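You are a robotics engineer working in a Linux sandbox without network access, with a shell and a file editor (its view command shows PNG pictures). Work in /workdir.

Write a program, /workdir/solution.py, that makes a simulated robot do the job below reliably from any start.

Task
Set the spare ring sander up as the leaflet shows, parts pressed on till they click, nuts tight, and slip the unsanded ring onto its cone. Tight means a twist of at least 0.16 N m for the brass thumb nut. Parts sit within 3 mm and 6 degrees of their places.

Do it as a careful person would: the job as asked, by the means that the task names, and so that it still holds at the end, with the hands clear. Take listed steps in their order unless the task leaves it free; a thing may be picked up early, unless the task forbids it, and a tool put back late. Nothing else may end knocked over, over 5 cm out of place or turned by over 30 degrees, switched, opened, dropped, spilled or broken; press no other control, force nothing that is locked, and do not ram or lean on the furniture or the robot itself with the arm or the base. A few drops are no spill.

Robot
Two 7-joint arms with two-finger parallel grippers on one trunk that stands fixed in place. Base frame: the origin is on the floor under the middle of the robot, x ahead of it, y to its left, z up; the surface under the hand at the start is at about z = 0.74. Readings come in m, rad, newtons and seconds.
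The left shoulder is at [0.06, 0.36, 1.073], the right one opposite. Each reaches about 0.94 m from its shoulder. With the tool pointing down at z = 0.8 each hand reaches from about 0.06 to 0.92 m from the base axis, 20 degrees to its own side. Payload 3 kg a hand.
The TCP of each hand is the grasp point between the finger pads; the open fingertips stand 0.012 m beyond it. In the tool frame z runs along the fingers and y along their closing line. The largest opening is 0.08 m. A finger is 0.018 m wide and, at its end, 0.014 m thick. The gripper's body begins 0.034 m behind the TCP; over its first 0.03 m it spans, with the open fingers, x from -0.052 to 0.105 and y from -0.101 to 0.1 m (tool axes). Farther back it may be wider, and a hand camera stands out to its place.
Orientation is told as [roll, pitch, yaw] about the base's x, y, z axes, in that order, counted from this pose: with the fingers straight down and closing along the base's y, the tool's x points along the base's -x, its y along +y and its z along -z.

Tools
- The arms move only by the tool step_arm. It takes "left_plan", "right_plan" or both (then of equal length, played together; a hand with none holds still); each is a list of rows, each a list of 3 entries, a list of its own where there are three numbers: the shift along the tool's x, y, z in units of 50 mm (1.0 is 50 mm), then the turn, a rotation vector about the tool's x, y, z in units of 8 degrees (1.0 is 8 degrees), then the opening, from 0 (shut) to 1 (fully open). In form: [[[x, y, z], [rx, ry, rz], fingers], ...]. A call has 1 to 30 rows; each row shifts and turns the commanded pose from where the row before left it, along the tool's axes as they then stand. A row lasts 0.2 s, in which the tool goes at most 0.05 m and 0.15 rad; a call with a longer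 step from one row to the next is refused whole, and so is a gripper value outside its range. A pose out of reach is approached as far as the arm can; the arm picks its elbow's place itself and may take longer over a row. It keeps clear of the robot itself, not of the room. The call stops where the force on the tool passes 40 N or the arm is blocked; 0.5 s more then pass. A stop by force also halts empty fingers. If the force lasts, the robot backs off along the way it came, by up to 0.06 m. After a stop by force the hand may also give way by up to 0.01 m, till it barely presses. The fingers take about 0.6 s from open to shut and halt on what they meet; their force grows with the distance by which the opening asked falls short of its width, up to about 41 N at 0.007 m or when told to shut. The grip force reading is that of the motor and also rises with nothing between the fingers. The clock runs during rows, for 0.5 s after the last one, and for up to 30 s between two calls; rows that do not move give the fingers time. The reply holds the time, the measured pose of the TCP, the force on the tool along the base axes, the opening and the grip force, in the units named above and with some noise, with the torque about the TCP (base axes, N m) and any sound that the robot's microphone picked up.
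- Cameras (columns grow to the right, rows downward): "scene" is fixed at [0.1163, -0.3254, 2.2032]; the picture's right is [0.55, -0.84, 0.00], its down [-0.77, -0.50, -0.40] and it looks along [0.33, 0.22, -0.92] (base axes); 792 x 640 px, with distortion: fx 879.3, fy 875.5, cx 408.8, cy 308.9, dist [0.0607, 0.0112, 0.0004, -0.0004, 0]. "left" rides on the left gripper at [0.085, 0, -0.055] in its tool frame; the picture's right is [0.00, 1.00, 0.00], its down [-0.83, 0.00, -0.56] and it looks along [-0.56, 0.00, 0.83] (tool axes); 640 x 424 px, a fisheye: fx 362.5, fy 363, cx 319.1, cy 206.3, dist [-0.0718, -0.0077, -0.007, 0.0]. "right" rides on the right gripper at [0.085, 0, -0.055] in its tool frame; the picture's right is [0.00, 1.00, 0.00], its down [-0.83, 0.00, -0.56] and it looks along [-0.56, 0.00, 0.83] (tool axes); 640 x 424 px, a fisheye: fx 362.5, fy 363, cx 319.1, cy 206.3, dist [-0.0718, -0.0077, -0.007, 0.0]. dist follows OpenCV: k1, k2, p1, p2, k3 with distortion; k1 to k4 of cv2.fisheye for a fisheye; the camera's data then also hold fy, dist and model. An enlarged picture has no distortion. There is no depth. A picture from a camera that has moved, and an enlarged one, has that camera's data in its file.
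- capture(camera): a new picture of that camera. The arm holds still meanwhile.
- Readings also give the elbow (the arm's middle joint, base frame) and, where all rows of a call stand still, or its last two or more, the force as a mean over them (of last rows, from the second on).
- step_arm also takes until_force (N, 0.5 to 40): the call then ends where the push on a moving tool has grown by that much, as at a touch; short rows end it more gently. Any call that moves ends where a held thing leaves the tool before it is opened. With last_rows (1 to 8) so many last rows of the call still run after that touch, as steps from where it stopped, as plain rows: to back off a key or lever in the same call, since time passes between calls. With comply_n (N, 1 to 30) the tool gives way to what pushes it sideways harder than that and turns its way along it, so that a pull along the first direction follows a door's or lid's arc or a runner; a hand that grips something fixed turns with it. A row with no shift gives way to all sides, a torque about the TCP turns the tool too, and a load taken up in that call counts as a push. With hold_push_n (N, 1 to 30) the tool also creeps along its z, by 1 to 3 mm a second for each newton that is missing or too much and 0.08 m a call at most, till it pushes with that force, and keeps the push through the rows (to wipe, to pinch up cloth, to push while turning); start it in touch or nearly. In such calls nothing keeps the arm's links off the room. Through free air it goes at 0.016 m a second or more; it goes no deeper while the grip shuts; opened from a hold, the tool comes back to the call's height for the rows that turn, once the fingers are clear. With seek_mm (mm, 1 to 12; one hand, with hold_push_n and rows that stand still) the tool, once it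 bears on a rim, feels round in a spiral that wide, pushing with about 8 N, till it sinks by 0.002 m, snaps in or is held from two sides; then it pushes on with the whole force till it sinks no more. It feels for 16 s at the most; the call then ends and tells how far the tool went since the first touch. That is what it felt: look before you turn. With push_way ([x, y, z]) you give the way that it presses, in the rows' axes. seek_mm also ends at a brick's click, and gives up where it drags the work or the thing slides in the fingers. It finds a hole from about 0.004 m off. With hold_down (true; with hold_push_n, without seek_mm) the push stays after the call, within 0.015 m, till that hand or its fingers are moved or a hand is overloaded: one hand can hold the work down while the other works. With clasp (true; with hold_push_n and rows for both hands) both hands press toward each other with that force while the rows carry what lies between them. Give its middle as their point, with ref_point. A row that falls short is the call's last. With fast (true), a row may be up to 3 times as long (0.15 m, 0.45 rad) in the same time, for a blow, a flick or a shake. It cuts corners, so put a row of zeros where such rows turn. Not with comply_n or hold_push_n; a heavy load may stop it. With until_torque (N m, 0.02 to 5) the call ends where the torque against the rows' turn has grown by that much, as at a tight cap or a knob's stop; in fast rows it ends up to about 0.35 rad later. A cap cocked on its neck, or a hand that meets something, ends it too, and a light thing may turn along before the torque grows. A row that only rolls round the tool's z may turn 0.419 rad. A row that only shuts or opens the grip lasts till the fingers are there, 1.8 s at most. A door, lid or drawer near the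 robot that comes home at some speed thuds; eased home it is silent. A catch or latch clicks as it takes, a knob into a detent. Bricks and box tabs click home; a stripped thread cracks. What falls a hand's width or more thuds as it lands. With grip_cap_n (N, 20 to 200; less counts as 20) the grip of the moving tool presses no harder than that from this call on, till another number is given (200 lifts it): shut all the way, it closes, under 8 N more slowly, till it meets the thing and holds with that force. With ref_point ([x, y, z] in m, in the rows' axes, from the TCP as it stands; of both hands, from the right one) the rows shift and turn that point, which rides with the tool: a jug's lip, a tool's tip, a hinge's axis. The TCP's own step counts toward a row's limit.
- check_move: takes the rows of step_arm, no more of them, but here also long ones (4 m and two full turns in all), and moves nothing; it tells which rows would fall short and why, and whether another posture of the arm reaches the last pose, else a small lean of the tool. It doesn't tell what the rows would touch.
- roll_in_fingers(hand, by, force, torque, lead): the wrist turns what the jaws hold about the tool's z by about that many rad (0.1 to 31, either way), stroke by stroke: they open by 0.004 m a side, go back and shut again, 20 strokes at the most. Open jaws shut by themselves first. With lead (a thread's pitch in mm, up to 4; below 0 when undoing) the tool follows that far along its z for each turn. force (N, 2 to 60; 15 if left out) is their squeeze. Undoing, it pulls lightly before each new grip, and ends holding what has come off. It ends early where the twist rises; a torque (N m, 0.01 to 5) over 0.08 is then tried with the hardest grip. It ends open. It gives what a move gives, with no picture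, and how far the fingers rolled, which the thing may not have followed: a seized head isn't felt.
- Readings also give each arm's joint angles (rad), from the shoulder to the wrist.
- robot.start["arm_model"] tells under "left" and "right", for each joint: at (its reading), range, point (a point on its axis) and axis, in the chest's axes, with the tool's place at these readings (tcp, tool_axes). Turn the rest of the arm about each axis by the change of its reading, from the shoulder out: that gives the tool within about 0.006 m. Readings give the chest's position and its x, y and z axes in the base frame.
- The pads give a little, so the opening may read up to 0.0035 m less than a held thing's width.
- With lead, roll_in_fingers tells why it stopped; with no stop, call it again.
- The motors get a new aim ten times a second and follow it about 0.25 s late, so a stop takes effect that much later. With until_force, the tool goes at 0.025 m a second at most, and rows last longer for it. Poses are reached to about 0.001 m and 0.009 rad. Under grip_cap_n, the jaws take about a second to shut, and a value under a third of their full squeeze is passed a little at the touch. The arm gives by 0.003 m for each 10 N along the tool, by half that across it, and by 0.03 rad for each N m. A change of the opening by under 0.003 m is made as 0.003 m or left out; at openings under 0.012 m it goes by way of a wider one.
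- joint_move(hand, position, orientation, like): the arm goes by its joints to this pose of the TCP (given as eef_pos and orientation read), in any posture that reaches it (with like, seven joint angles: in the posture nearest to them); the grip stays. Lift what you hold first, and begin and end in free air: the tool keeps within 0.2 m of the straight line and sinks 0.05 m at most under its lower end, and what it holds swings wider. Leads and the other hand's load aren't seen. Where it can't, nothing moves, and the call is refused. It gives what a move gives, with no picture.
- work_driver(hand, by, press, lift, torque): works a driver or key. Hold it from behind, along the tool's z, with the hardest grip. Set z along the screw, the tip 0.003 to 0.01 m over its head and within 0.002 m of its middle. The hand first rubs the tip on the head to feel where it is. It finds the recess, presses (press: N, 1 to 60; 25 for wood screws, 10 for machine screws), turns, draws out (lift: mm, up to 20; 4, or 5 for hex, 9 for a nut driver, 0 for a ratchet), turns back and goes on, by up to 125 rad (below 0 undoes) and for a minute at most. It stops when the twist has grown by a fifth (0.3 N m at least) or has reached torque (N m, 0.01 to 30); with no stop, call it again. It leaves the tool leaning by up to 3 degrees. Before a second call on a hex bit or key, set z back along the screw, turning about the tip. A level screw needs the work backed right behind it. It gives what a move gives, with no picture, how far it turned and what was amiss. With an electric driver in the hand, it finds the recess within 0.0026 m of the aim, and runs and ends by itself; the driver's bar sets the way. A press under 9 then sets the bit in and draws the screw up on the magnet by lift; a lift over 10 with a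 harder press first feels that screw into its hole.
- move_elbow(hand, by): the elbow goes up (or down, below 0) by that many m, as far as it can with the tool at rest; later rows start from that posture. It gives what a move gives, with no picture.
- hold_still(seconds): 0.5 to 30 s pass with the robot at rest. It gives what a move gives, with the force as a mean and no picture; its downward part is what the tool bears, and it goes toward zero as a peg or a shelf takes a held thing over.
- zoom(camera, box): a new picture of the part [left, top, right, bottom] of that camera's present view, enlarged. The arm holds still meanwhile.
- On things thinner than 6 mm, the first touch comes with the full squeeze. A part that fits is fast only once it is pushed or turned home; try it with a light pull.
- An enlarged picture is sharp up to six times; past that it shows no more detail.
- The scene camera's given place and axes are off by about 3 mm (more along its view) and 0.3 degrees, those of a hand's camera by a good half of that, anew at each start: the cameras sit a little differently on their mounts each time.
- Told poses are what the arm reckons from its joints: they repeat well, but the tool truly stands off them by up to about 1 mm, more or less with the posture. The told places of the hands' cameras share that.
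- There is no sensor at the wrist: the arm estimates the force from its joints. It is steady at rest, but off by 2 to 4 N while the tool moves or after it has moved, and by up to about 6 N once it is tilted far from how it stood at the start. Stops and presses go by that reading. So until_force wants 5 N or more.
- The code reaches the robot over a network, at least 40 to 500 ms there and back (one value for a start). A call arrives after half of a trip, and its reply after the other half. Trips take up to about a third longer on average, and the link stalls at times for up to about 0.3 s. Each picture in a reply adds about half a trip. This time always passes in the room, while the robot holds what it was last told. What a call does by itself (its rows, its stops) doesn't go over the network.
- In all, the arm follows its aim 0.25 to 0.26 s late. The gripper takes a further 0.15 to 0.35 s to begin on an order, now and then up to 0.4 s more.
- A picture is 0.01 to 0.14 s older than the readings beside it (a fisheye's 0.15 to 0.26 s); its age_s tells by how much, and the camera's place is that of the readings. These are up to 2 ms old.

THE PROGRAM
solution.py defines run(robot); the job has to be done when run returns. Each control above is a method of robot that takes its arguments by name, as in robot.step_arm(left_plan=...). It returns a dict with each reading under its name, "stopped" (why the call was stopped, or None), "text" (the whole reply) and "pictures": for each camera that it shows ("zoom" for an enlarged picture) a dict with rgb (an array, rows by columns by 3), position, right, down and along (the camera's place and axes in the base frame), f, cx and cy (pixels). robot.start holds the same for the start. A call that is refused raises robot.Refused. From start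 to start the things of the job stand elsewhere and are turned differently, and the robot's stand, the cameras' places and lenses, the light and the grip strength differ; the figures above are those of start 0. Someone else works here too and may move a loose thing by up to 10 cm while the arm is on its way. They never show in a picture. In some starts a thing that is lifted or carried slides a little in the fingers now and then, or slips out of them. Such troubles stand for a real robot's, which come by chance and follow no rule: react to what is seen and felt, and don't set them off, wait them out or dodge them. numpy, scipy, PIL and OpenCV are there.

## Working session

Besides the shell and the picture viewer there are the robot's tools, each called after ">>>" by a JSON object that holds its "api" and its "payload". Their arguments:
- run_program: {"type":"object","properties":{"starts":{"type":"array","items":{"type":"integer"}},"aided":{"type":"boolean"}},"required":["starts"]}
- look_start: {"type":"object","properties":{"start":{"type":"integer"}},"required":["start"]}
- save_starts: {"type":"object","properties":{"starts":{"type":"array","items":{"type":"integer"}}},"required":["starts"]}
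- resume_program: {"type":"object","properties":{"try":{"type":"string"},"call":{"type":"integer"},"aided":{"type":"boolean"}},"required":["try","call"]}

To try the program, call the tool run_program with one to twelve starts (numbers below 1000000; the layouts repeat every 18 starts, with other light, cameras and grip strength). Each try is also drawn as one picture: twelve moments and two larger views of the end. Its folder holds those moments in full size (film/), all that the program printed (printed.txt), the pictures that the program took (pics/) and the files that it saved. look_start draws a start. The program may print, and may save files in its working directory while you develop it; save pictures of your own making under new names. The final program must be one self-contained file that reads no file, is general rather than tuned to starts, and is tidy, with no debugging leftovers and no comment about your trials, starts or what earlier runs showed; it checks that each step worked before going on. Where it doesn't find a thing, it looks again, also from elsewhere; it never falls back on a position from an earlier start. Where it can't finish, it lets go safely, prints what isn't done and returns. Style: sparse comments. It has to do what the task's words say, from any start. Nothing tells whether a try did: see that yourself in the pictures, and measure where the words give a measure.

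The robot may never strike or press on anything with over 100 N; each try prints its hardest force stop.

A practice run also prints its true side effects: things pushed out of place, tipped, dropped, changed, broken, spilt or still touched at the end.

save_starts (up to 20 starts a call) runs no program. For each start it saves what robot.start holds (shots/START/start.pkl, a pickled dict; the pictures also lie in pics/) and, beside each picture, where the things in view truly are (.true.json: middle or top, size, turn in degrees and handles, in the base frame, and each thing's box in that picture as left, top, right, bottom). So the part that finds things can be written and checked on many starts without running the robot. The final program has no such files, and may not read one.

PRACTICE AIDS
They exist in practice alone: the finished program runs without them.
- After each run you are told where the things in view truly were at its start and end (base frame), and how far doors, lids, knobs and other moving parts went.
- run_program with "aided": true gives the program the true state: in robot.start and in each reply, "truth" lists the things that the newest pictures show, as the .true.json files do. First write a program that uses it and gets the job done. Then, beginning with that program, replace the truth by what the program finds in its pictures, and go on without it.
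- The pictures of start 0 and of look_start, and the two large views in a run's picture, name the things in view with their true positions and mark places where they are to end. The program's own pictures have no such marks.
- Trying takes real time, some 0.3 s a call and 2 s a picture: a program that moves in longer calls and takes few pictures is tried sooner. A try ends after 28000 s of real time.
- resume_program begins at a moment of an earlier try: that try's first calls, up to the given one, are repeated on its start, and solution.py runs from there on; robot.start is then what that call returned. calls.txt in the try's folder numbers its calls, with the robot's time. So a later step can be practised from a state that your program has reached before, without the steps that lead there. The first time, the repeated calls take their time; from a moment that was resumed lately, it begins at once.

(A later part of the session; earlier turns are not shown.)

```bash
cd /workdir; cat src/f_job.py
```

```text
# ---------------------------------------------------------------- the job

# Places to look at more closely, in the motor's frame.
STATIONS = [(0.1, 0.15), (0.1, 0.4), (-0.1, 0.4), (-0.3, 0.25), (-0.3, -0.05), (-0.3, -0.35), (-0.05, -0.5),
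            (-0.05, -0.22), (0.16, -0.05), (-0.08, 0.15)]
# Shares of a thing's edges that a picture has to show.
FAINT, FAIR, CLEAR = 0.4, 0.55, 0.66


class Job:
    def __init__(self, robot):
        self.robot, self.bench = robot, Bench()
        self.arms = [Arm(robot, 'right'), Arm(robot, 'left')]  # the one at work comes first
        self.overview, self.sites = [], []

    def park(self, arm):
        arm.move(self.bench.route(arm, pose((0.33, 0.56 * arm.side, 1.12), DOWN)))

    def go(self, arm, goal):
        """Takes the hand to `goal`, the other arm being parked; a wound arm is straightened first."""
        for _ in range(2):
            if arm is not self.arms[0] or arm.wound:
                self.park(self.arms[0])
                self.arms.sort(key=lambda each: each is not arm)
                arm.straighten()
            arm.move(self.bench.route(arm, goal), rest=1)
            if not arm.wound:
                break

    def view(self, points, arms=None, **options):
        """Brings a camera to where it sees the points well; gives its arm."""
        views = [(*self.bench.viewpoint(arm, points, **options), arm) for arm in arms or self.arms]
        _, hand, arm = min(views, key=lambda each: each[0] + (each[2] is not self.arms[0]))
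        if hand is None:
            raise NoWay('there is no place to see it from')
        arm.gap = arm.gap if arm.load else FULL_GAP
        self.go(arm, hand)
        return arm

    # ------------------------------------------------------------ finding

    def survey(self):
        bench, (right, left) = self.bench, self.arms
        for x in (0.58, 0.5, 0.42):
            for arm, y in ((left, 0.36), (left, 0.03), (right, -0.36)):
                self.go(arm, pose((x, y, 1.22), leaning(0, 25 * DEG)) @ pose(-CAMERA[:3, 3]))
                if arm.eye is CAMERA:
                    arm.calibrate()
                self.overview.append(arm.capture())
            if self.find_motor():
                break
        else:
            raise Trouble('the sander was not found')
        self.find_leaflet()
        site = self.site(self.arms[0] if bench.motor[1, 3] < 0.03 else left, TOP, None)
        bench.place_motor(pose(np.r_[site[:2, 3], bench.level], site[:3, :3]))

    def find_motor(self):
        views = [(picture, picture.likeness(GREEN), picture.uncovered([])) for picture in self.overview]
        places = spot(views, np.array((0.065, 0.085)), (0.45, -0.5, 0.85), (0.95, 0.5, 0.85), [0], 5 * MM)
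        for (_, place, _), yaw in itertools.product(places[:2], (0, 10, -10, 22, -22, 35, -35)):
            frame = pose((*place[:2], self.bench.level), turn(Z * yaw * DEG))
            frame, _ = locate(self.overview, MOTOR, frame, (15, 15, 1, 0, 0, 4), step=4 * MM)
            frame, share = locate(self.overview, MOTOR, frame, (4, 4, 1, 0, 0, 1.5), step=3 * MM)
            if share > 0.45:
                self.bench.place_motor(frame)
                return True
        return False

    def find_leaflet(self):
        bench = self.bench
        solids, middle = bench.solids(fixed=MOTOR), bench.motor[:3, 3]
        views = [(picture, picture.likeness(WHITE), picture.uncovered(solids)) for picture in self.overview]
        for _, place, yaw in spot(views, np.array((0.012, 0.21)), middle + (0.03, -0.7, 0), middle + (0.2, 0.2, 0),
                                  np.arange(-12, 13, 3) * DEG)[:1]:
            frames = [pose(place - 12 * MM * X, turn(Z * yaw)) @ pose(Y * along) for along in np.arange(-3, 4) * 0.035]
            for sigma in ((6, 25, 0, 0, 0, 2), (3, 8, 0, 0, 0, 1)):
                fits = [locate(self.overview, LEAFLET_RIM, frame, sigma, hiders=solids, step=8 * MM) for frame in frames]
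                frames = [frame for frame, _ in sorted(fits, key=lambda each: -each[1])[:3]]
            bench.leaflets.append(frames[0])

    def site(self, arm, shapes, axes):
        """The motor's frame as this arm finds it from those shapes, with its hand turned much as in `axes`."""
        bench = self.bench
        for known, known_axes, frame in self.sites:
            if known == (arm, shapes) and length(turn_of(known_axes.T @ axes)) < 35 * DEG:
                return frame
        points = apply(bench.motor, skin([shape for shape in shapes if shape is not HUBS], 6 * MM))
        rest = [shape for shape in MOTOR if shape not in shapes]
        pictures, eye = [], None
        for _ in range(2):
            try:
                self.view(points, [arm], axes=axes, unlike=eye)
            except NoWay:
                self.view(points, [arm], unlike=eye)
            pictures.append(arm.zoom(points, 12 * MM))
            eye = pictures[-1].frame[:3, 3]
        frame, share = locate(pictures, shapes, bench.motor, (2.5, 2.5, 1.5, 0, 0, 0.3),
                              hiders=bench.solids(fixed=rest), step=MM)
        frame = frame if share > FAINT else bench.motor
        if axes is not None:
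            self.sites.append(((arm, shapes), axes, frame))
        return frame

    def candidates(self, part):
        """Places where the overview shows the part's colour, as (score, place), those near its last place first."""
        kind, bench = part.kind, self.bench
        solids, middle = bench.solids(part, MOTOR), bench.motor[:3, 3]
        views = [(picture, picture.likeness(kind.colour), picture.uncovered(solids)) for picture in self.overview]
        found = [] if part.hint is None else [(0.26, part.hint)]
        for rest in kind.rests:
            points = apply(kind.standing(rest, 0 * Z), kind.points)
            height = 0.7 * points[:, 2].max()
            found += [each[:2] for each in spot(views, np.abs(points[:, :2]).max(0), middle + (-0.45, -0.62, height),
                                                middle + (0.26, 0.6, height), np.arange(0, 180, 15) * DEG)]
        return sorted(found, key=lambda each: (part.hint is not None and 2 * min(0.2, length((each[1] - part.hint)[:2]))) - each[0])

    def identify(self, part, place, level, arms):
        """Looks closely for the part round a place, from two sides; gives the share of its edges seen and its frame."""
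        kind, bench = part.kind, self.bench
        around = patch(place, level + 0.015, max(kind.size, 0.02))
        pictures, eye = [], None
        for _ in range(2):
            arms = [self.view(around, arms, but=part, span=max(0.2, 0.08 + kind.size), unlike=eye)]
            pictures.append(arms[0].zoom(around, 22 * MM))
            eye = pictures[-1].frame[:3, 3]
        solids = [] if level > bench.level else bench.solids(part, MOTOR)
        share, frame = recognise(pictures, kind, np.r_[place[:2], level], solids)
        log('identify', place / MM, 'share', share, frame[:3, 3] / MM, 'up', frame[2, :3])  #DEV
        return share * bench.open_ground(frame[:3, 3]), frame

    def sightings(self, part, arms):
        """Looks round the bench, from the part's last place outward; yields (share, frame) for each likely spot."""
        bench, tried = self.bench, []
        stations = [bench.motor @ (*station, 0, 1) for station in STATIONS]
        if part.hint is not None:
            if part.hint[2] > bench.ledge() and distance(TOP[:1], bench.motor, np.r_[part.hint[:2], bench.level + 0.15][None])[0] < 0.02:
                with suppress(NoWay):
                    share, frame = self.identify(part, part.hint, bench.ledge(), arms)
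                    yield share - 0.15, frame  # the sander's own edges lie close by
            stations = [part.hint, *sorted(stations, key=lambda each: length(each[:2] - part.hint[:2]))]
        looks = [(None, 0.25)] * bool(self.overview) + [(station, 0.25) for station in stations] + [(None, 0)] * 3
        for station, least in looks:
            if station is not None:
                points = patch(station, bench.level + 0.01, 0.06)
                with suppress(NoWay):
                    self.overview.append(self.view(points, arms, but=part, span=0.3).capture())
            fresh = (place for score, place in self.candidates(part) if score > least and bench.open_ground(place)
                     and all(length((place - each)[:2]) > 0.025 for each in tried))
            for place in itertools.islice(fresh, 2):
                tried.append(place)
                with suppress(NoWay):
                    yield self.identify(part, place, bench.level, arms)

    def find(self, part, arms=None):
        log('== find', part.kind.name)  #DEV
        best = 0.5, None
        if part.hint is not None:
            self.overview = []
        for count, sighting in enumerate(self.sightings(part, arms)):
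            if sighting[0] > best[0]:
                best, part.frame = sighting, sighting[1]  # the hands keep clear of it while the search goes on
            if best[0] > max(0.64, 0.72 - 0.02 * count):
                break
        part.frame, part.read = best[1], False
        if part.frame is None:
            self.overview, part.searches = [], part.searches + 1
            raise Trouble(f'the {part.kind.name} was not found')

    def read_label(self, part):
        """Looks for the print on the capacitor's broad sides, which tells its top from its foot."""
        points = part.points()
        faces = sorted((part.frame[:3, 0] * s for s in BOTH), key=lambda face: face[0] - face[2])
        for face in faces:
            if face[2] > -0.5 and not part.read:
                with suppress(NoWay):
                    frame = label_upright(self.view(points, but=part, side=2 * unit(face + Z)).zoom(points), part.frame)
                    if frame is not None:
                        part.frame, part.read = frame, True

    def lose(self, part, why):
        part.hint, part.frame, part.placed = part.frame[:3, 3], None, False
        raise Trouble(why)

    # ------------------------------------------------------------ handling

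    def take(self, part, move):
        """Grips and lifts the part; gives False if it lies too differently for this move."""
        arm, kind = move.arm, part.kind
        arm.gap = move.width + SPARE
        self.go(arm, move.source[-1])
        picture = arm.zoom(part.points(), 10 * MM)
        frame, share = locate([picture], kind.shapes, part.frame, (3, 3, 0.5, 0, 0, 3), hiders=self.bench.solids(part))
        if share < FAINT:
            self.lose(part, 'it is not where it was')
        shift, angle = apart(frame, part.frame)
        grip, above, hover = frame @ inverse(part.frame) @ move.source
        part.frame = frame
        if shift > 5 * MM or angle > 6 * DEG:
            return False
        arm.move([above], 0.03, rest=1)
        trouble = 'the fingers met something' if arm.approach(grip, 10, 3 * MM) > 1.5 * MM else None
        if not trouble:
            for cap in (20, kind.squeeze):
                arm.set_gap(0, grip_cap_n=cap)
            log('gripped', arm.opening / MM, 'for', move.width / MM)  #DEV
            if -3.5 * MM < arm.opening - move.width < 1.5 * MM:
                arm.load, arm.width, arm.grip, part.frame = part, move.width, move.grip, None
            else:
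                trouble = 'the fingers did not close on it'
                arm.set_gap(move.width + SPARE)
        arm.move([above, hover], 0.02)
        if trouble:
            self.lose(part, trouble)
        return True

    def check_grip(self, arm):
        """Measures how the load sits in the fingers; gives how far it has slid."""
        kind, frame = arm.load.kind, arm.pose @ inverse(arm.grip)
        picture = arm.zoom(apply(frame, kind.points))
        picture.hiders.pop()
        pivot, solids, best = picture.hand @ pose(Z * 6 * MM), self.bench.solids(), (FAINT, frame)
        if kind is TAPER and arm.grip[2, 2] > 0.25:  # held as a rake it tilts easily, which only its tip shows
            for tilt in (0, -3, 3, -6, 6, -9, 9, -13):
                tilted = pivot @ pose(axes=turn(Y * tilt * DEG)) @ inverse(pivot) @ frame
                found, share = locate([picture], POINTED, tilted, (1, 0.3, 1, 1, 1.5, 1), pivot, solids, MM)
                best = max(best, (share - 0.004 * abs(tilt), found), key=lambda each: each[0])
        else:
            for wide in (1, 3):
                if best[0] < CLEAR:
                    found, share = locate([picture], kind.shapes, frame, (1.5 * wide, 0.3, 1.5 * wide, 1, 3 * wide, 1),
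                                          pivot, solids, MM)
                    best = max(best, (share - 0.03 * (wide - 1), found), key=lambda each: each[0])
        arm.grip = inverse(best[1]) @ picture.hand
        return length(apply(best[1], kind.points) - apply(frame, kind.points), axis=1).max()

    def let_go(self, arm, move):
        part, arm.load = arm.load, None
        part.frame = arm.pose @ inverse(arm.grip)
        arm.set_gap(arm.width + SPARE)
        arm.move(shifted(arm.aim, (move.target[1:] - move.target[0])[:, :3, 3]), 0.02, rest=1)

    def set_down(self, arm, move):
        part = arm.load
        self.go(arm, move.target[-1])
        self.check_grip(arm)
        if arm.approach(shifted(move.frame @ arm.grip, Z * 10 * MM), 10, 5 * MM) > 3 * MM:
            self.bench.bumps.append(move.frame[:3, 3])
            arm.move(move.target[-1:], 0.01, rest=1)
            raise Trouble('something is in the way')
        arm.approach(shifted(move.frame @ arm.grip, -Z * 0.7 * MM), 6)
        self.let_go(arm, move)
        part.frame = part.kind.lying(part.frame, self.bench.level)

    def put_away(self, arm):
        """Lays down whatever the hand holds; long parts go back into the rack."""
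        part, kind, bench = arm.load, arm.load.kind, self.bench
        self.check_grip(arm)
        if kind in (TAPER, CONE):
            put = Choices(bench, arm, part, bench.motor @ part.seat.pocket @ kind.twins, held=True)
            if move := pair_up(put, put):
                self.set_down(arm, move)
                part.frame = move.frame
                return
        spots = bench.free_spots(part, [arm.pose[:3, 3]])
        as_held = DOWN @ arm.grip[:3, :3].T
        ways = [*itertools.product((0, 3, 7), kind.rests), *itertools.product((0, 7, 15), [as_held])]
        for (lift, rest), place in itertools.product(ways, spots):
            frames, costs = kind.set_down(rest, place + Z * lift * MM)
            put = Choices(bench, arm, part, frames, extra=costs[:, None], held=True)
            if move := pair_up(put, put):
                self.set_down(arm, move)
                return
        raise Trouble('there is no place to lay it down')

    def insert(self, arm, move, site):
        part, seat, clicks = arm.load, arm.load.seat, arm.clicks
        frame, way = site @ inverse(self.bench.motor) @ move.frame, site[:3, :3] @ seat.way
        ready, enough = way * (seat.depth + 14 * MM), seat.detent + 3.5 * MM

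        def short():
            return (arm.pose - frame @ arm.grip)[:3, 3] @ way

        def follow_slide():
            """Looks whether the part has slid in the fingers and, if it is not home, makes up for that."""
            before = arm.pose @ inverse(arm.grip)
            self.check_grip(arm)
            slide = across((arm.pose @ inverse(arm.grip) - before)[:3, 3], way)
            if length(slide) > MM and short() > enough and arm.clicks == clicks:
                log('slid', slide / MM)  #DEV
                arm.move([shifted(arm.aim, -slide)], MM, rest=1)

        self.go(arm, shifted(frame @ arm.grip, ready + site[:3, :3] @ seat.aside))
        for _ in range(3):
            self.check_grip(arm)
            home = frame @ arm.grip
            arm.move(shifted(home, np.array([ready, way * (seat.depth + 4 * MM)])), 0.01, rest=1)
            entered = arm.approach(shifted(home, way * max(seat.depth - 5 * MM, -MM)), 8, MM) < 2.5 * MM
            for attempt in range(3):
                if (entered or attempt) and short() > 0 and arm.clicks == clicks:
                    arm.approach(shifted(arm.aim, -way * (short() + 1.5 * MM)), 10, 2.5 * MM)
                follow_slide()
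                past_rim = attempt or short() < seat.depth - 3 * MM
                if attempt == 2 or arm.clicks > clicks or (past_rim and short() < enough):
                    break
                arm.feel(-way)
                log('felt', short() / MM, (arm.pose - home)[:3, 3] / MM)  #DEV
            if short() < enough or arm.clicks > clicks:
                break
            arm.move([shifted(arm.aim, ready - way * short())], 4 * MM, rest=1)
        else:
            self.sites = []
            raise Trouble('it does not go on')
        log('in', short() / MM, 'clicks', arm.clicks - clicks)  #DEV
        if seat.detent and arm.clicks == clicks and part.kind is not CONE:
            arm.push(-way, 23, seat.detent + 4 * MM)
        part.site, part.presses, part.placed, part.fast = site, 0, True, arm.clicks > clicks
        self.let_go(arm, move)
        slid = seat.detent * (not part.fast) - (part.frame - frame)[:3, 3] @ way
        part.frame = shifted(part.frame, way * max(0, slid))

    def carry(self, part):
        if part.kind is CAPACITOR:
            self.read_label(part)
        move = plan(self.bench, self.arms, part)
        if not move:
            return self.rake(part)
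        arm = move.arm
        log('== carry', part.kind.name, arm.name, describe(move.source[0]), '>', describe(move.target[0]), move.seated, move.cost)  #DEV
        try:
            site = move.seated and self.site(arm, part.seat.site, move.target[0, :3, :3])
            if self.take(part, move):
                self.insert(arm, move, site) if move.seated else self.set_down(arm, move)
        except Trouble:
            part.failures += [(arm, move.source[0]), (arm, move.target[0])]
            raise

    def rake(self, part):
        """Draws a part that no hand can get at into the open, with the steel taper."""
        bench = self.bench
        taper = bench.part(TAPER)
        move = not (taper.placed or taper is part or taper.frame is None) and rake_grip(bench, self.arms, taper, part)
        if not move:
            self.lose(part, 'the hand cannot get at it')
        arm = move.arm
        log('== rake', part.kind.name, arm.name, describe(move.source[0]))  #DEV
        if not self.take(taper, move):
            return
        self.check_grip(arm)
        for _ in range(8):
            gain, stroke = rake_stroke(bench, arm, arm.grip, part)
            if not gain:
                break
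            shift, above, start, end = stroke
            log('stroke', describe(start), (part.frame - bench.motor)[:2, 3] / MM, shift[:2] / MM)  #DEV
            self.go(arm, above)
            if self.check_grip(arm) > 3.5 * MM:
                log('slid before the stroke')  #DEV
                continue
            if arm.approach(start, 5, 4 * MM) < 3 * MM:
                arm.follow([end], 4 * MM, rest=1, until_force=8)
            part.hint, part.frame = part.frame[:3, 3] + shift, None
            back = shifted(arm.aim, -unit(shift) * 6 * MM)
            arm.move([back, shifted(back, (above - start)[:3, 3])], 0.01, rest=1)
            self.check_grip(arm)
            self.find(part, [arm])
            if plan(bench, self.arms, part):
                break
        self.put_away(arm)

    # ------------------------------------------------------------ making fast

    def proud(self, part):
        """How far the part stands out of its seat."""
        arm, seat, best = self.arms[0], part.seat, (FAINT, None)
        for look in range(3):
            if best[0] > FAIR:
                break
            if look:
                arm = self.view(part.points(), but=part, unlike=(arm.pose @ CAMERA)[:3, 3])
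            frame, share = locate([arm.zoom(part.points())], part.kind.shapes, part.frame, (0.7, 0.7, 2.5, 1, 1, 1),
                                  part.frame, self.bench.solids(part), MM)
            best = max(best, (share, frame), key=lambda each: each[0])
        if best[1] is None:
            self.lose(part, 'it is not on its seat')
        part.frame = best[1]
        return (inverse(part.site) @ part.frame - seat.frame)[:3, 3] @ seat.way

    def press(self, part):
        """Presses on the part's back with the fingers until it clicks or, if it has no click, stops."""
        seat, bench = part.seat, self.bench
        way, gap = bench.motor[:3, :3] @ seat.way, seat.fork * MM
        back = part.frame[:3, 3] + way * part.kind.points[:, 2].max()
        corners = np.array([(x, 7 * MM * (part.kind in (TAPER, CONE)), z) for x in (-9 * MM, 9 * MM) for z in (-2 * MM, 12 * MM)])
        hands = []
        for lean in sorted(itertools.product((0, 7, -7, 15, -15, 28, -28), repeat=2), key=length):
            for yaw in range(0, 360, 90):
                axes = bench.motor[:3, :3] @ turn(np.r_[lean, 0] * DEG) @ leaning(yaw * DEG, 0)
                ahead = corners @ axes.T @ -way
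                if abs(axes[:, 1] @ way) < 0.08:
                    hands.append(pose(back - axes @ corners[ahead > ahead.max() - MM].mean(0), axes))
        off = across(back - (bench.motor @ seat.frame)[:3, 3], way)
        arm, (touch, ready) = bench.stance(self.arms, hands, gap, part, -way * 12 * MM, off)
        log('== press', arm.name, describe(touch))  #DEV
        arm.gap, clicks = gap, arm.clicks
        self.go(arm, ready)
        arm.move([shifted(touch, way * 4 * MM)], 0.01)
        arm.approach(shifted(touch, -way * 5 * MM), 6 if seat.detent else 9, MM)
        if seat.detent and arm.clicks == clicks:
            sag = across(back - (part.site @ seat.frame)[:3, 3], way) * (part.kind in (TAPER, CONE))
            arm.push(-way, 35, seat.detent + 12 * MM, -sag)
        part.presses, part.fast = part.presses + 1, part.fast or arm.clicks > clicks
        arm.move([ready, shifted(ready, Z * 0.04)], 0.01, rest=1)

    def tighten(self, part):
        """Runs the nut down its stud until it is tight."""
        bench = self.bench
        middle = np.r_[part.frame[:2, 3], bench.level + 222 * MM]
        for lean, arm in itertools.product(range(0, 14, 2), self.arms):
            out = unit((middle - arm.shoulder) * (1, 1, 0))
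            hand = pose(middle, turn(np.cross(out, Z) * lean * DEG) @ leaning(np.arctan2(out[1], out[0]) - arm.side * 45 * DEG, 0))
            if posture(arm.side, shifted(hand, Z * 0.025))[2] > 0.25:
                break
        else:
            raise Trouble('the hand cannot get at it')
        log('== tighten', arm.name, lean)  #DEV
        arm.gap = 24 * MM + SPARE
        self.go(arm, shifted(hand, Z * 0.025))
        for _ in range(5):
            arm.approach(hand, 8, 4 * MM)
            force = 15 if part.presses < 3 else 60  # a light squeeze spares the thread, but may slip once the nut is down
            torque = 0.3 if part.presses < 5 else 0.22
            stopped = arm.read(self.robot.roll_in_fingers(hand=arm.name, by=16, force=force, torque=torque, lead=1))
            arm.aim, part.presses = arm.pose, part.presses + 1
            log('rolled', stopped, (arm.pose - hand)[:3, 3] / MM)  #DEV
            arm.set_gap(24 * MM + SPARE)
            if stopped:
                part.fast = 'torque' in stopped
                break
        arm.move([shifted(arm.aim, Z * 0.025)], 0.01, rest=1)
        part.frame[2, 3] = bench.level + 214 * MM

    def sprung(self):
        """Whether a click fit has been heard to come loose and has not clicked again."""
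        clicked = sum(part.fast for part in self.bench.parts if part.seat.detent)
        return sum(arm.clicks - arm.pops for arm in self.arms) < clicked

    def secure(self, part):
        """Checks the part on its seat and makes it fast; gives whether it is done."""
        seat, proud = part.seat, self.proud(part)
        log('proud', proud / MM, 'fast', part.fast)  #DEV
        if part.kind is NUT and 'tighten' in SKIP: return True  #DEV
        bearer = self.bench.part(CONE) if part.kind is RING else part
        if self.sprung() and bearer.seat.detent and bearer.presses < 5:
            self.press(bearer)
        elif part.kind is NUT:
            if part.fast and proud < -4 * MM:
                return True
            self.tighten(part)
        elif proud < 4 * MM and (part.fast or seat.fork is None):
            return True
        elif part.kind is CAPACITOR:
            self.read_label(part)
            if part.frame[2, 2] < 0 or part.presses > 2 or proud > (4 if part.presses else 7.5) * MM:
                part.placed, self.sites = False, []
            else:
                self.press(part)
        elif seat.fork is None:
            part.placed, self.sites = False, []
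        elif proud < 2.5 * MM + part.presses * 0.5 * MM and (not seat.detent or part.presses > 2 and proud < MM):
            return True
        else:
            self.press(part)
        return False

    def mount(self, part):
        for _ in range(30):
            if part.searches > 2:
                break
            try:
                if held := self.arms[0].load:
                    self.put_away(self.arms[0])
                    if held.seat.pocket is None:  # it may have been misjudged
                        held.hint = held.frame[:3, 3]
                        self.find(held)
                for lost in sorted(self.bench.parts, key=lambda each: each.kind is not PAN):
                    if lost.frame is None and (lost is part or not lost.searches):
                        self.find(lost)
                if not part.placed:
                    self.carry(part)
                elif self.secure(part):
                    part.done, part.frame = True, self.bench.motor @ part.seat.frame
                    return
            except (Trouble, self.robot.Refused) as trouble:
                log('TROUBLE', part.kind.name, trouble); dump(self)  #DEV
                if hopeless(part, trouble): break  #DEV
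                print(f'{part.kind.name}: {trouble}')
            except Exception:  #DEV
                log('CRASH', traceback.format_exc()); print('CRASH')  #DEV
                if hopeless(part, ''): break  #DEV
        if not KEEP_ON:  #DEV
            raise Trouble(f'the {part.kind.name} could not be fitted')

    def finish(self):
        for arm in self.arms:
            for _ in range(3):
                if arm.load:
                    with suppress(Trouble):
                        self.put_away(arm)
            self.park(arm)


def run(robot):
    job = Job(robot)
    try:
        job.survey()
        for part in job.bench.parts:
            if skipped(part): continue  #DEV
            job.mount(part)
    except Exception as trouble:
        print('Stopped:', trouble)
    try:
        job.finish()
    except (Trouble, robot.Refused) as trouble:
        print('Could not clear the hands:', trouble)
    left = [part.kind.name for part in job.bench.parts if not part.done]
    left += ['a click fit that came loose'] * job.sprung()
    print('Not done: ' + ', '.join(left) if left else 'The sander is set up and the ring is on its cone.')
```

```bash
cd /workdir; grep -v " fit " runs/038_start104/log.txt | cut -c1-200 | tail -n +10 | head -80; cat dev/show.py | head -20
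```

```text
110 identify [781.8 212.9 750.7] share 0.91 [782.2 213.3 747.0] up [-0.00 0.00 1.00]
110 == find thumb nut
124 identify [379.8 191.9 750.7] share 0.92 [381.2 191.5 748.2] up [-0.00 -0.00 1.00]
134 label [0 0 0.22 0.51]
134 == carry capacitor left -118/-0 > -150/-0 False 0.00
142 approach left -0.46 side [-0.08 -0.36 -0.01] of 10 F [0.30 -1.40 -1.20] False
145 gripped 31.9 for 32.0
152 approach left -0.06 side [-0.00 0.63 -0.00] of 10 F [-0.10 -1.10 -0.90] False
155 approach left 0.64 side [-0.30 0.13 -0.00] of 6 F [0.30 -1.50 0.90] False
158 == carry capacitor left -60/-30 > 90/50 False 1.98
167 approach left 0.55 side [0.12 0.44 -0.01] of 10 F [-3.30 0.10 -0.90] False
170 gripped 39.7 for 40.0
172 STOPPED stopped in row 1 (left hand): the held thing left the tool; the commanded pose is now the measured one
172 TROUBLE capacitor it slipped out of the fingers
172 == find capacitor
180 identify [691.8 290.9 761.9] share 0.80 [694.0 292.8 753.0] up [1.00 0.00 0.00]
191 label [0 0 0.21 0.49]
191 == carry capacitor left -66/-30 > 60/50 False 2.79
201 approach left -0.13 side [-0.66 -0.50 -0.00] of 10 F [-1.90 -0.20 -0.20] False
203 gripped 39.9 for 40.0
213 approach left -0.28 side [-0.37 0.17 -0.00] of 10 F [-3.20 -1.20 -0.90] False
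216 approach left 0.92 side [0.13 -0.13 -0.00] of 6 F [-3.70 0.30 1.60] False
218 == carry capacitor left -30/20 > 90/20 True 1.50
235 approach left 0.26 side [0.43 -0.28 -0.00] of 10 F [-1.00 -0.70 -0.40] False
238 gripped 26.0 for 26.0
250 approach left 5.38 side [-0.78 0.70 0.00] of 8 F [-5.00 3.00 -0.20] True
252 approach left 3.28 side [0.01 -0.09 0.00] of 8 F [-4.50 1.80 4.90] False
269 felt 2.63 [-2.76 0.51 2.38]
270 approach left 4.13 side [0.00 0.00 0.00] of 10 F [-7.20 1.20 12.3] False
270 in 2.58 clicks 0
273 push 7 F [2.60 -0.60 3.40] went [0.00 0.00 -0.20] aim [-0.35 0.17 -7.14]
274 push 11 F [0.50 -0.20 7.00] went [0.20 0.10 -2.30] aim [-0.24 0.36 -8.38]
276 push 15 F [0.60 0.90 11.2] went [0.20 0.20 -2.40] aim [-0.62 0.36 -11.9]
278 HEARD [heard: snap]
278 push 19 F [-1.10 -0.30 16.9] went [0.20 0.40 -2.50] aim [-0.80 0.70 -15.4]
284 off [0.25 0.20 -5.69] 0.85
284 proud 0.09 fast True
284 == rake capacitor cover left 90/35
294 approach left -0.21 side [0.33 -0.21 -0.01] of 10 F [-3.70 -0.20 -1.40] False
297 gripped 22.1 for 23.0
299 stroke -62/-52/-13 [169.5 148.4] [-79.9 -4.39]
315 approach left 0.23 side [0.03 -0.10 -0.01] of 5 F [-3.50 -1.40 -2.80] False
322 == find capacitor cover
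342 identify [835.8 131.9 768.9] share 0.92 [837.5 134.3 760.6] up [0.00 0.00 1.00]
342 stroke -66/-39/-5 [100.7 135.4] [-79.9 3.45]
369 approach left -0.04 side [-0.24 -0.10 -0.02] of 5 F [-3.20 -1.60 -1.90] False
376 == find capacitor cover
388 identify [766.8 149.9 772.3] share 0.90 [766.4 139.5 761.3] up [-0.00 -0.00 1.00]
429 approach left -0.45 side [-0.09 0.55 -0.01] of 10 F [-3.20 0.10 -3.40] False
432 approach left 0.34 side [0.12 0.34 -0.00] of 6 F [-2.30 -0.40 1.60] False
435 == carry capacitor cover left 99/55 > -120/55 False 5.99
455 approach left -0.05 side [0.49 0.11 -0.01] of 10 F [-4.30 -0.20 -1.50] False
458 gripped 47.0 for 46.8
459 TROUBLE capacitor cover there is no free way for the hand
459 TROUBLE capacitor cover there is no free way for the hand
459 TROUBLE capacitor cover there is no free way for the hand
459 TROUBLE capacitor cover there is no free way for the hand
459 TROUBLE capacitor cover there is no free way for the hand
459 TROUBLE capacitor cover there is no free way for the hand
459 TROUBLE capacitor cover there is no place to lay it down
459 TROUBLE capacitor cover there is no place to lay it down
459 TROUBLE capacitor cover there is no place to lay it down
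459 TROUBLE capacitor cover there is no place to lay it down
459 TROUBLE capacitor cover there is no place to lay it down
459 TROUBLE capacitor cover there is no place to lay it down
459 TROUBLE capacitor cover there is no place to lay it down
459 TROUBLE capacitor cover there is no place to lay it down
459 TROUBLE capacitor cover there is no place to lay it down
459 TROUBLE capacitor cover there is no place to lay it down
459 TROUBLE capacitor cover there is no place to lay it down
459 TROUBLE capacitor cover there is no place to lay it down
459 TROUBLE capacitor cover there is no place to lay it down
459 TROUBLE capacitor cover there is no place to lay it down
459 TROUBLE capacitor cover there is no place to lay it down
459 TROUBLE capacitor cover there is no place to lay it down
459 TROUBLE capacitor cover there is no place to lay it down
459 TROUBLE capacitor cover there is no place to lay it down
459 TROUBLE capacitor cover there is no free way for the hand
459 TROUBLE capacitor cover there is no free way for the hand
459 TROUBLE capacitor cover there is no free way for the hand
"""show.py run pic[:k] ... -> overlay of logged fits"""
from tool import *
import sol
def fits(run): return [json.loads(l) for l in open(f'/workdir/runs/{run}/fits.jsonl')]
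def shapes_of(name): return next((k.shapes for k in NAMES if k.name==name),None) or getattr(sol,name)
def picture(run,f,j=0):
    n=f['pics'][j]; path=pic_path(run,n)
    p=load(path); p.frame=np.array(f['cams'][j]); p.hand=p.told@inverse(CAMERA); h=[np.array(x) for x in f['hiders'][j]]
    p.hiders=[(s,T) for (s,_),T in zip(hand_solids(np.eye(4),0),h)]; p.number=n
    return p
def pic_path(run,n):
    nums=[int(l.split()[1]) for l in open(f'/workdir/runs/{run}/calls.log') if l.split()[2:3]==['picture']]
    files=sorted(glob.glob(f'/workdir/runs/{run}/pics/*.png'),key=lambda f:int(os.path.basename(f).split('_')[0]))[3:]
    return files[nums.index(n)][:-4]
if __name__=='__main__':
    ims=[]; size=int(os.environ.get('S',640))
    for a in sys.argv[1:]:
        if '_start' in a: run=a; F=fits(run); continue
        n,*k=a.split(':'); fs=[f for f in F if int(n) in f['pics']]; f=fs[int(k[0])] if k else max(fs,key=lambda f:f['share'])
        p=picture(run,f,f['pics'].index(int(n))); im=draw(p,[(shapes_of(f['name']),np.array(f['frame']))],step=float(os.environ.get('STEP',.0008)))
```

```bash
cd /workdir; cat src/e_plan.py
```

```text
# ---------------------------------------------------------------- planning

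class Part:
    def __init__(self, seat):
        self.seat, self.kind = seat, seat.kind
        self.frame = self.hint = self.site = None
        self.presses, self.searches, self.failures = 0, 0, []
        self.read = self.placed = self.fast = self.done = False

    def points(self):
        return apply(self.frame, self.kind.points)


class Bench:
    """What stands where, and the ways through it."""

    def __init__(self):
        self.motor, self.leaflets, self.bumps = pose((0, 0, 0.74)), None, []
        self.parts = [Part(seat) for seat in SEATS]

    @property
    def level(self):
        return self.motor[2, 3]

    def part(self, kind):
        return next(part for part in self.parts if part.kind is kind)

    def ledge(self):
        """The height of the sander's flat top, which the cover raises."""
        return self.level + (204 if self.part(COVER).placed else 162) * MM

    def place_motor(self, frame):
        self.motor, self.leaflets = frame, self.leaflets or []
        for part in self.parts:
            if part.seat.pocket is not None:
                part.frame = frame @ part.seat.pocket

    def open_ground(self, place):
        """Whether a thing at that place is neither a print on the leaflet nor a thing of the other job."""
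        return distance(KEEP_OFF, self.motor, place[None])[0] > 0.015 and all(
            distance(LEAFLET, frame, place[None])[0] > 0 for frame in self.leaflets)

    def solids(self, but=None, fixed=(*MOTOR, *RACK, *KEEP_OFF)):
        if self.leaflets is None:
            return []
        parts = [(part.kind.shapes, part.frame) for part in self.parts if part.frame is not None and part is not but]
        return [(fixed, self.motor), *((LEAFLET, frame) for frame in self.leaflets), *parts]

    def room(self, points, radii, solids, within=0.02):
        nearest = np.minimum(points[..., 2] - self.level, within)
        for shapes, frame in solids:
            nearest = np.minimum(nearest, distance(shapes, frame, points, within))
        return (nearest - radii).min(-1)

    def clearance(self, arm, hands, gap, solids, every=1):
        """The room that hand and arm keep at each pose, beyond what they need."""
        wrist, elbow, _ = posture(arm.side, hands)
        place, way = hands[:, :3, 3], hands[:, :3, 2]
        inward = arm.side * unit(np.cross(way, place - wrist))
        links = [place - way * 0.2, place - way * 0.25,
                 *(wrist + (elbow - wrist) * share + inward * aside for share, aside, _ in FOREARM_BALLS)]
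        return np.minimum(self.room(apply(hands, hand_points(gap)[::every]), HAND_ROOM[::every], solids),
                          self.room(np.stack(links, 1), np.r_[0.068, 0.068, FOREARM_BALLS[:, 2]], solids, 0.085))

    def laden(self, arm, hands, gaps):
        """The same, with what the hand holds or else with the fingers at any of these openings."""
        solids = self.solids()
        if not arm.load:
            return np.min([self.clearance(arm, hands, gap, solids) for gap in gaps], 0)
        points = apply(hands @ inverse(arm.grip), arm.load.kind.points)
        return np.minimum(self.clearance(arm, hands, arm.opening, solids), self.room(points, 2 * MM, solids))

    def route(self, arm, goal):
        """Poses that take the hand and its load to `goal` by the lowest free way."""
        start, gaps = arm.aim, [arm.gap, arm.opening] if abs(arm.gap - arm.opening) > 2 * MM else [arm.gap]
        STATE['goal'] = goal  #DEV

        def above(end, height, draw):
            home = unit((arm.shoulder - end[:3, 3]) * (1, 1, 0))
            return shifted(end, Z * max(0, height - end[2, 3]) + home * draw)

        def upright(end):
            out = unit((end[:3, 3] - arm.shoulder) * (1, 1, 0))
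            axes = turn(swing(end[:3, 2], -Z)) @ end[:3, :3]
            return pose(np.r_[(arm.shoulder + 0.5 * out)[:2], self.level + 0.32], axes)

        ends = np.array([start, goal])
        end_room, end_reach = self.laden(arm, ends, gaps), posture(arm.side, ends)[2].min()
        vias = [[]] + [[above(start, height, draws[0]), above(goal, height, draws[1])]
                       for draws in ((0, 0), (0.06, 0), (0, 0.06), (0.1, 0.1), (0.22, 0.22))
                       for height in self.level + np.array([0.08, 0.13, 0.19, 0.26, 0.32, 0.4])]
        exits = [[end, end @ pose(-Z * 0.06), above(end, end[2, 3] + 0.08, 0), above(end, end[2, 3] + 0.04, 0.08)]
                 for end in ends]
        vias += [[out, upright(start), upright(goal), back] for out, back in itertools.product(*exits)]
        for wanted, via in itertools.product((10 * MM, 4 * MM, MM, -3 * MM), vias):
            for full_turns in (0, 1, -1):
                corners = [start, *via, goal]
                legs = [(*pair, full_turns * (k == len(via) // 2)) for k, pair in enumerate(zip(corners, corners[1:]))]
                hands = np.vstack([glide(*leg, stride=0.015) for leg in legs])
                if posture(arm.side, hands)[2].min() < min(0, end_reach - 0.05):
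                    continue
                away = length(hands[:, None, :3, 3] - ends[:, :3, 3], axis=-1)
                needed = np.minimum(wanted, (end_room + 0.15 * away).min(1) - MM)
                if all((self.laden(arm, hands[k::4], gaps) >= needed[k::4]).all() for k in (2, 0, 1, 3) if k < len(hands)):
                    moves = [glide(*leg) for leg in legs if sum(apart(*leg[:2])) > 1e-4]
                    if wanted < 4 * MM or len(via) > 2: log('route', wanted / MM, len(via), full_turns)  #DEV
                    return [hand for move in moves for hand in (*move, move[-1])] or [goal]
        raise NoWay('there is no free way for the hand')

    def viewpoint(self, arm, points, but=None, axes=None, unlike=None, span=None, side=Z):
        """The cost and pose of a good view of the points from `side`, with the hand in `axes` if given; `unlike`
        is an eye to keep away from."""
        middle = points.mean(0)
        span = span or max(0.14, 2.5 * length(points - middle, axis=1).max())
        points = points[::len(points) // 40 + 1]
        if axes is None:
            aims = [(0.5 * s, 0, 1) for s in (BOTH if arm.load else [0])]
            axes = [leaning(yaw * DEG, tilt * DEG) for yaw in range(0, 360, 30) for tilt in (-20, 0, 17, 34, 50)]
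        else:
            aims, axes = [(u, v, 1) for u in (0, -0.35, 0.35) for v in (0, -0.2, -0.36, 0.2)], [axes]
        options = [(pose(middle - each @ apply(CAMERA, unit(np.array([aim])) * span * far)[0], each),
                    2 * (far - 1) + 0.5 * length(aim[:2])) for each in axes for aim in aims for far in (1, 1.3, 1.7)]
        hands, costs = (np.array(each) for each in zip(*options))
        eyes = (hands @ CAMERA)[:, :3, 3]
        costs += 2 * (1 - unit(eyes - middle) @ side) + 2 * length(hands[:, :3, 3] - arm.pose[:3, 3], axis=1)
        costs += 0.3 * length(turn_of(arm.pose[:3, :3].T @ hands[:, :3, :3]), axis=1)
        if unlike is not None:
            costs += 10 * np.maximum(0, 0.5 - length(swing(unit(eyes - middle), unit(unlike - middle)), axis=1))
        costs[(posture(arm.side, hands)[2] < 0.2) | (hands[:, 2, 3] < self.level + 0.07)] = np.inf
        best = np.inf, None
        for k in np.argsort(costs):
            if costs[k] >= best[0]:
                break
            if self.laden(arm, hands[k:k + 1], (FULL_GAP, 0))[0] > 10 * MM:
                hiders = self.solids(but) + arm.solids(hands[k], arm.opening if arm.load else FULL_GAP)
                cost = costs[k] + 6 * (1 - in_view(points, eyes[k], hiders, 0).mean())
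                best = min(best, (cost, hands[k]), key=lambda each: each[0])
        return best

    def stance(self, arms, hands, gap, part, stroke, off):
        """The first arm and pose from which the hand can come in along `stroke` and touch the part alone;
        the part was seen `off` the axis of its seat."""
        for slack, hand, arm in itertools.product((0, 1.5 * MM), hands, arms):
            ends = shifted(hand, np.array([0 * stroke, -stroke]))
            if posture(arm.side, ends)[2].min() > 0.3 and self.clearance(arm, shifted(ends, -off), gap, self.solids(part)).min() > -slack:
                return arm, ends
        raise NoWay('the hand cannot get at it')

    def free_spots(self, part, near, detour=4):
        """Places on the bench with room round them, those on the way between the points `near` first; more room
        is worth `detour` times as much way."""
        grid = np.array([(x, y, 0) for x in np.arange(-0.34, 0.1, 0.03) for y in np.arange(-0.46, 0.47, 0.03)])
        grid = apply(self.motor, grid)
        room = np.min([distance(shapes, frame, grid + Z * height, 0.2) for shapes, frame in self.solids(part)
                       for height in (0.005, 0.088)], axis=0) - part.kind.size
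        costs = sum(length((grid - point)[:, :2], axis=1) for point in near) - detour * np.minimum(room, 0.09)
        costs += 3 * np.maximum(0, grid[:, 0] - 0.7) + 3 * np.maximum(0, 0.42 - grid[:, 0])
        spots = []
        for k in np.argsort(costs):
            if room[k] > 0.03 and all(length((grid[k] - spot)[:2]) > 0.1 for spot in spots + self.bumps):
                spots.append(grid[k])
        return spots[:8]


class Choices:
    """What each grip costs an arm with the part at each of `frames`; clashes are looked for only when needed."""

    def __init__(self, bench, arm, part, frames, seated=False, extra=0.0, held=False):
        self.bench, self.arm, self.part, self.frames, self.seated = bench, arm, part, frames, seated
        kind = part.kind
        self.grips, self.widths = (arm.grip[None], np.array([arm.width])) if held else (kind.grips, kind.widths)
        lean = np.arccos(np.clip(-frames[:, 2, :3] @ self.grips[:, :3, 2].T, -1, 1))
        self.costs = np.full(lean.shape, np.inf)
        rows, columns = np.nonzero((lean < 64 * DEG) & np.isfinite(extra))
        hands = frames[rows] @ self.grips[columns]
        low = np.minimum((hands[:, 2] @ HAND_CORNERS.T).min(1) - 5 * MM, (hands[:, 2] @ PAD_CORNERS.T).min(1) - MM)
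        reach = posture(arm.side, hands)[2]
        costs = 1.5 * lean[rows, columns] ** 2 + 3 * np.maximum(0, 0.6 - reach) + (0 if held else kind.costs[columns] / 2)
        for failed, hand in part.failures:
            costs += 0.7 * (failed is arm) * alike(hands, hand)
        self.costs[rows, columns] = np.where((low > bench.level) & (reach > 0.15), costs, np.inf)
        self.costs += extra
        self.best, self.exits = self.costs.min(0), {}

    def confirm(self, grip):
        """Whether the grip's best frame is known to be free; if not, it is looked into."""
        row = self.costs[:, grip].argmin()
        if (row, grip) in self.exits:
            return True
        room, self.exits[row, grip] = self.way_out(self.frames[row], self.grips[grip], self.widths[grip])
        self.costs[row, grip] += max(0, 1 - room / (3 * MM)) ** 2 if room > 0 else np.inf
        self.best[grip] = self.costs[:, grip].min()
        if len(self.exits) == 25:
            self.sift()
        return False

    def sift(self):
        """Strikes out at one go the grips in which a few points of the hand clash already."""
        solids = self.bench.solids(self.part)
        spread = np.sign(hand_points(0.1)[:, 1] - hand_points(0)[:, 1])[:, None] * Y / 2
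        for some in (np.s_[::60], np.s_[7::17]):
            rows, columns = np.nonzero(np.isfinite(self.costs))
            points = hand_points(SPARE)[some] + self.widths[columns, None, None] * spread[some]
            clash = self.bench.room(apply(self.frames[rows] @ self.grips[columns], points), HAND_ROOM[some], solids, 5 * MM) <= 0
            self.costs[rows[clash], columns[clash]] = np.inf
        self.best = self.costs.min(0)

    def way_out(self, frame, grip, width):
        """The room left at the grip and on the best way from it, and the poses of that way."""
        bench, arm, kind, seat = self.bench, self.arm, self.part.kind, self.part.seat
        hand, others = frame @ grip, bench.solids(self.part)
        everything = [*others, (kind.shapes, frame)]
        if bench.room(apply(hand, hand_points(width + SPARE)), HAND_ROOM, everything, 6 * MM) <= 0:
            return 0, None
        entry = np.linspace(0, seat.depth + 14 * MM, 6) if self.seated else np.zeros(1)
        hands = shifted(hand, entry[:, None] * (bench.motor[:3, :3] @ seat.way))
        room = bench.clearance(arm, hands, width, others).min() * (posture(arm.side, hands)[2].min() > 0.1)
        back = -hand[:3, 2]
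        for out in (Z, back, unit(back * (1, 1, 0) + 0.2 * Z)) if room > 0 else ():
            hands = shifted(hand, np.r_[[0 * Z], Z * 0.01 + np.linspace(0, 0.05, 5)[:, None] * out])
            free = min(room, bench.clearance(arm, hands, width + SPARE, everything).min())
            if free > 0 and posture(arm.side, hands)[2].min() > 0 and (
                    self.seated or bench.room(apply(hands[1:] @ inverse(grip), kind.points), MM, others).min() > 0):
                return free, hands[[0, 1, -1]]
        return 0, None

    def forbid(self, frame):
        self.costs[alike(self.frames, frame)] = np.inf
        self.best = self.costs.min(0)

    def chosen(self, grip):
        row = self.costs[:, grip].argmin()
        return self.frames[row], self.exits[row, grip]


class Move:
    """One carry: the arm, its grip, the way out from the part, the part's next frame and the way out from that."""

    def __init__(self, cost, take, put, grip):
        self.cost, self.arm, self.seated, self.width = cost, put.arm, put.seated, put.widths[grip]
        self.grip, self.source = put.grips[grip], take.chosen(grip)[1]
        self.frame, self.target = put.chosen(grip)


def pair_up(take, put, limit=np.inf):
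    """The cheapest carry between two sets of choices, or None."""
    while True:
        costs = take.best + put.best
        grip = costs.argmin()
        if costs[grip] >= limit:
            return None
        if take.confirm(grip) and put.confirm(grip):
            return Move(costs[grip], take, put, grip)


def best_of(takes, puts, limit=12):
    best = None
    for take, put in zip(takes, puts):
        best = pair_up(take, put, best.cost if best else limit) or best
    return best


def plan(bench, arms, part):
    """The next carry for a part: to its seat if one grip serves both ends, else to a better place on the bench;
    None if the hand cannot get at it."""
    kind = part.kind
    goals = bench.motor @ part.seat.frame @ kind.twins
    extra = np.zeros((len(goals), 1))
    if kind.reverse is not None:
        goals, extra = np.r_[goals, goals @ pose(axes=turn(kind.reverse))], np.r_[extra, extra + 3]
    fits = [Choices(bench, arm, part, goals, True, extra + 0.5 * k) for k, arm in enumerate(arms)]

    def grabs(frame):
        return [Choices(bench, arm, part, kind.lying(frame, bench.level) @ kind.twins) for arm in arms]

    def lay(takes, rest, spots, leads_on=lambda frame: True):
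        for place in spots:
            frames, costs = kind.set_down(rest, place)
            puts = [Choices(bench, take.arm, part, frames, extra=costs[:, None] + np.where(take.best < np.inf, 0.5 * k, np.inf))
                    for k, take in enumerate(takes)]
            for _ in range(5):
                move = best_of(takes, puts)
                if not move or leads_on(move.frame):
                    break
                for put in puts:
                    put.forbid(move.frame)
                move = None
            if move:
                return move
        return None

    def advance(takes, spots):
        """A carry to the seat or into a handier rest than the present one."""
        move = best_of(takes, fits)
        for rest in kind.rests[:present]:
            move = move or lay(takes, rest, spots)
        return move

    takes = [Choices(bench, arm, part, part.frame @ kind.twins) for arm in arms]
    move = best_of(takes, fits, 4.5 if kind is COVER else 12)  # the cover goes on best when held by its middle
    if move or not best_of(takes, takes, 20):
        return move
    spots, handiest = bench.free_spots(part, [part.frame[:3, 3], goals[0, :3, 3]]), kind.rests[0]
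    move = lay(takes, handiest, spots, lambda frame: best_of(grabs(frame), fits, 3))
    for rest in kind.rests[1:]:
        move = move or lay(takes, rest, spots, lambda frame: lay(grabs(frame), handiest, spots[:3]))
    present = np.argmax([(kind.twins[:, :3, :3] @ rest[2] @ part.frame[2, :3]).max() for rest in kind.rests])
    spots = bench.free_spots(part, [part.frame[:3, 3]], 25)
    return (move or advance(takes, spots)
            or lay(takes, kind.rests[present], spots, lambda frame: advance(grabs(frame), spots[:3])))


def rake_shifts(bench, part):
    """Slides over the bench that bring the part into more open ground or nearer, as (gain, shift), best first."""
    middle, tall = part.frame[:3, 3], bench.solids(part, (*CASING, *SHAFT, *STUB, *KEEP_OFF))

    def ease(places):
        room = np.min([distance(shapes, frame, places + Z * height, 0.1) for shapes, frame in tall for height in (0, 0.06)], 0)
        far = np.min([length(places - SHOULDER * (1, side, 1), axis=-1) for side in BOTH], 0)
        return room - np.maximum(0, far - 0.76)

    angles, spans = np.arange(0, 360, 15)[:, None] * DEG, np.arange(9) * 0.01
    ways = unit(turn(angles * Z) @ part.frame[:3, np.abs(part.frame[2, :3]).argmin()] * (1, 1, 0))
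    shifts = ways[:, None] * spans[:, None]
    room = bench.room(part.points() + Z * 3 * MM + shifts[:, :, None], 0, bench.solids(part), 4 * MM)
    gains = ease(middle + shifts) - ease(middle[None]) + 0.1 * spans
    gains *= np.cumprod(room > room[:, :1] - MM, 1) * (1 - 0.6 * (not part.kind.round) * np.sin(2 * angles) ** 4)
    found = [(row[k], each[k]) for row, each in zip(gains, shifts) for k in {row.argmax(), row[:4].argmax()}]
    return sorted((each for each in found if each[0] > 8 * MM), key=lambda each: -each[0])


def rake_stroke(bench, arm, grip, part):
    """The best slide that the taper's tip can give the part: its gain, then the shift and the hand's poses
    above the stroke, at its start and at its end."""
    tip = np.r_[part.frame[:2, 3], bench.level + np.clip(1.2 * (part.frame[2, 3] - bench.level), 7 * MM, 16 * MM)]
    points = part.points()[part.points()[:, 2] > tip[2] - 3 * MM] - tip
    spine = np.arange(-67.5, 68, 7.5)[:, None] * MM * Z
    radii = np.minimum(8.1 * MM - 0.096 * spine[:, 2], 11.6 * MM)
    limits = np.array([1, 1, np.pi, 0 if part.kind.round else 9 * MM])

    def judge(trials, shift):
        """Scores and strokes of trials: the taper's slant and spin, and its tip's place across the part."""
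        way, axes = unit(shift), turn(trials[:, :3] * (1, 1, 0)) @ DOWN @ turn(trials[:, 2:3] * Z)
        ups, overhang = -axes[:, None, :, 2], -axes[:, :, 2] @ way
        back = (points[:, 2] * (overhang[:, None] / ups[..., 2] + 0.1) - points @ way).max(1, keepdims=True) + 6 * MM
        path = (tip + trials[:, 3:] * np.cross(Z, way) - back * way)[:, None] + np.linspace(0, 1, 4)[:, None] * (shift + 5 * MM * way)
        tapers = pose(np.concatenate([path[:, ::3] + 0.05 * ups, path], 1) + 67.5 * MM * ups, axes[:, None])
        strokes = tapers @ grip
        lean, reach = np.arccos(np.clip(-strokes[:, 0, 2, 2], -1, 1)), posture(arm.side, strokes)[2].min(1)
        slant = length(trials[:, :2], axis=1)
        able = (lean < 66 * DEG) & (reach > 0.2) & (overhang < 0.5) & (slant < 1)
        room = np.full(len(trials), -np.inf)
        room[able] = np.min([bench.room(apply(tapers[able], spine), radii + 2 * MM, bench.solids(part)).min(1),
                             *(bench.clearance(arm, strokes[able, k], 23 * MM, bench.solids(), 3) for k in (2, 5))], 0)
        costs = slant ** 2 + lean ** 2 + 2 * np.maximum(0, overhang) + 3 * np.maximum(0, 0.6 - reach) + 60 * np.abs(trials[:, 3])
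        return np.minimum(room, 8 * MM) / (2 * MM) - costs, strokes

    for gain, shift in rake_shifts(bench, part):
        trials = RANDOM.uniform(-1, 1, (2500, 4)) * limits
        for spread in (0.1, 0.05, 0.03, 0):
            scores, strokes = judge(trials, shift)
            best = np.argsort(-scores)[:12]
            trials = np.r_[trials[best], trials[best].repeat(12, 0) + RANDOM.normal(size=(144, 4)) * limits * (1, 1, 0.5, 3) * spread]
            trials[:, 3] = trials[:, 3].clip(-limits[3], limits[3])
        for score, stroke in zip(scores[best], strokes[best]):
            if score > -4 and bench.clearance(arm, stroke, 23 * MM, bench.solids()).min() > 0:
                return gain, (shift, *stroke[[0, 2, -1]])
    return 0, None


def rake_grip(bench, arms, taper, part):
    """The move that takes the taper as nearly along the fingers as can be, with the arm that rakes best."""
    best = 0, None
    for arm in arms:
        take = Choices(bench, arm, taper, taper.frame @ TAPER.twins, extra=8 * (1 - TAPER.grips[:, 2, 2]) + 60 * (TAPER.grips[:, 2, 3] + 0.06))
        if move := pair_up(take, take):
            best = max(best, (rake_stroke(bench, arm, move.grip, part)[0], move), key=lambda each: each[0])
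    return best[1]
```

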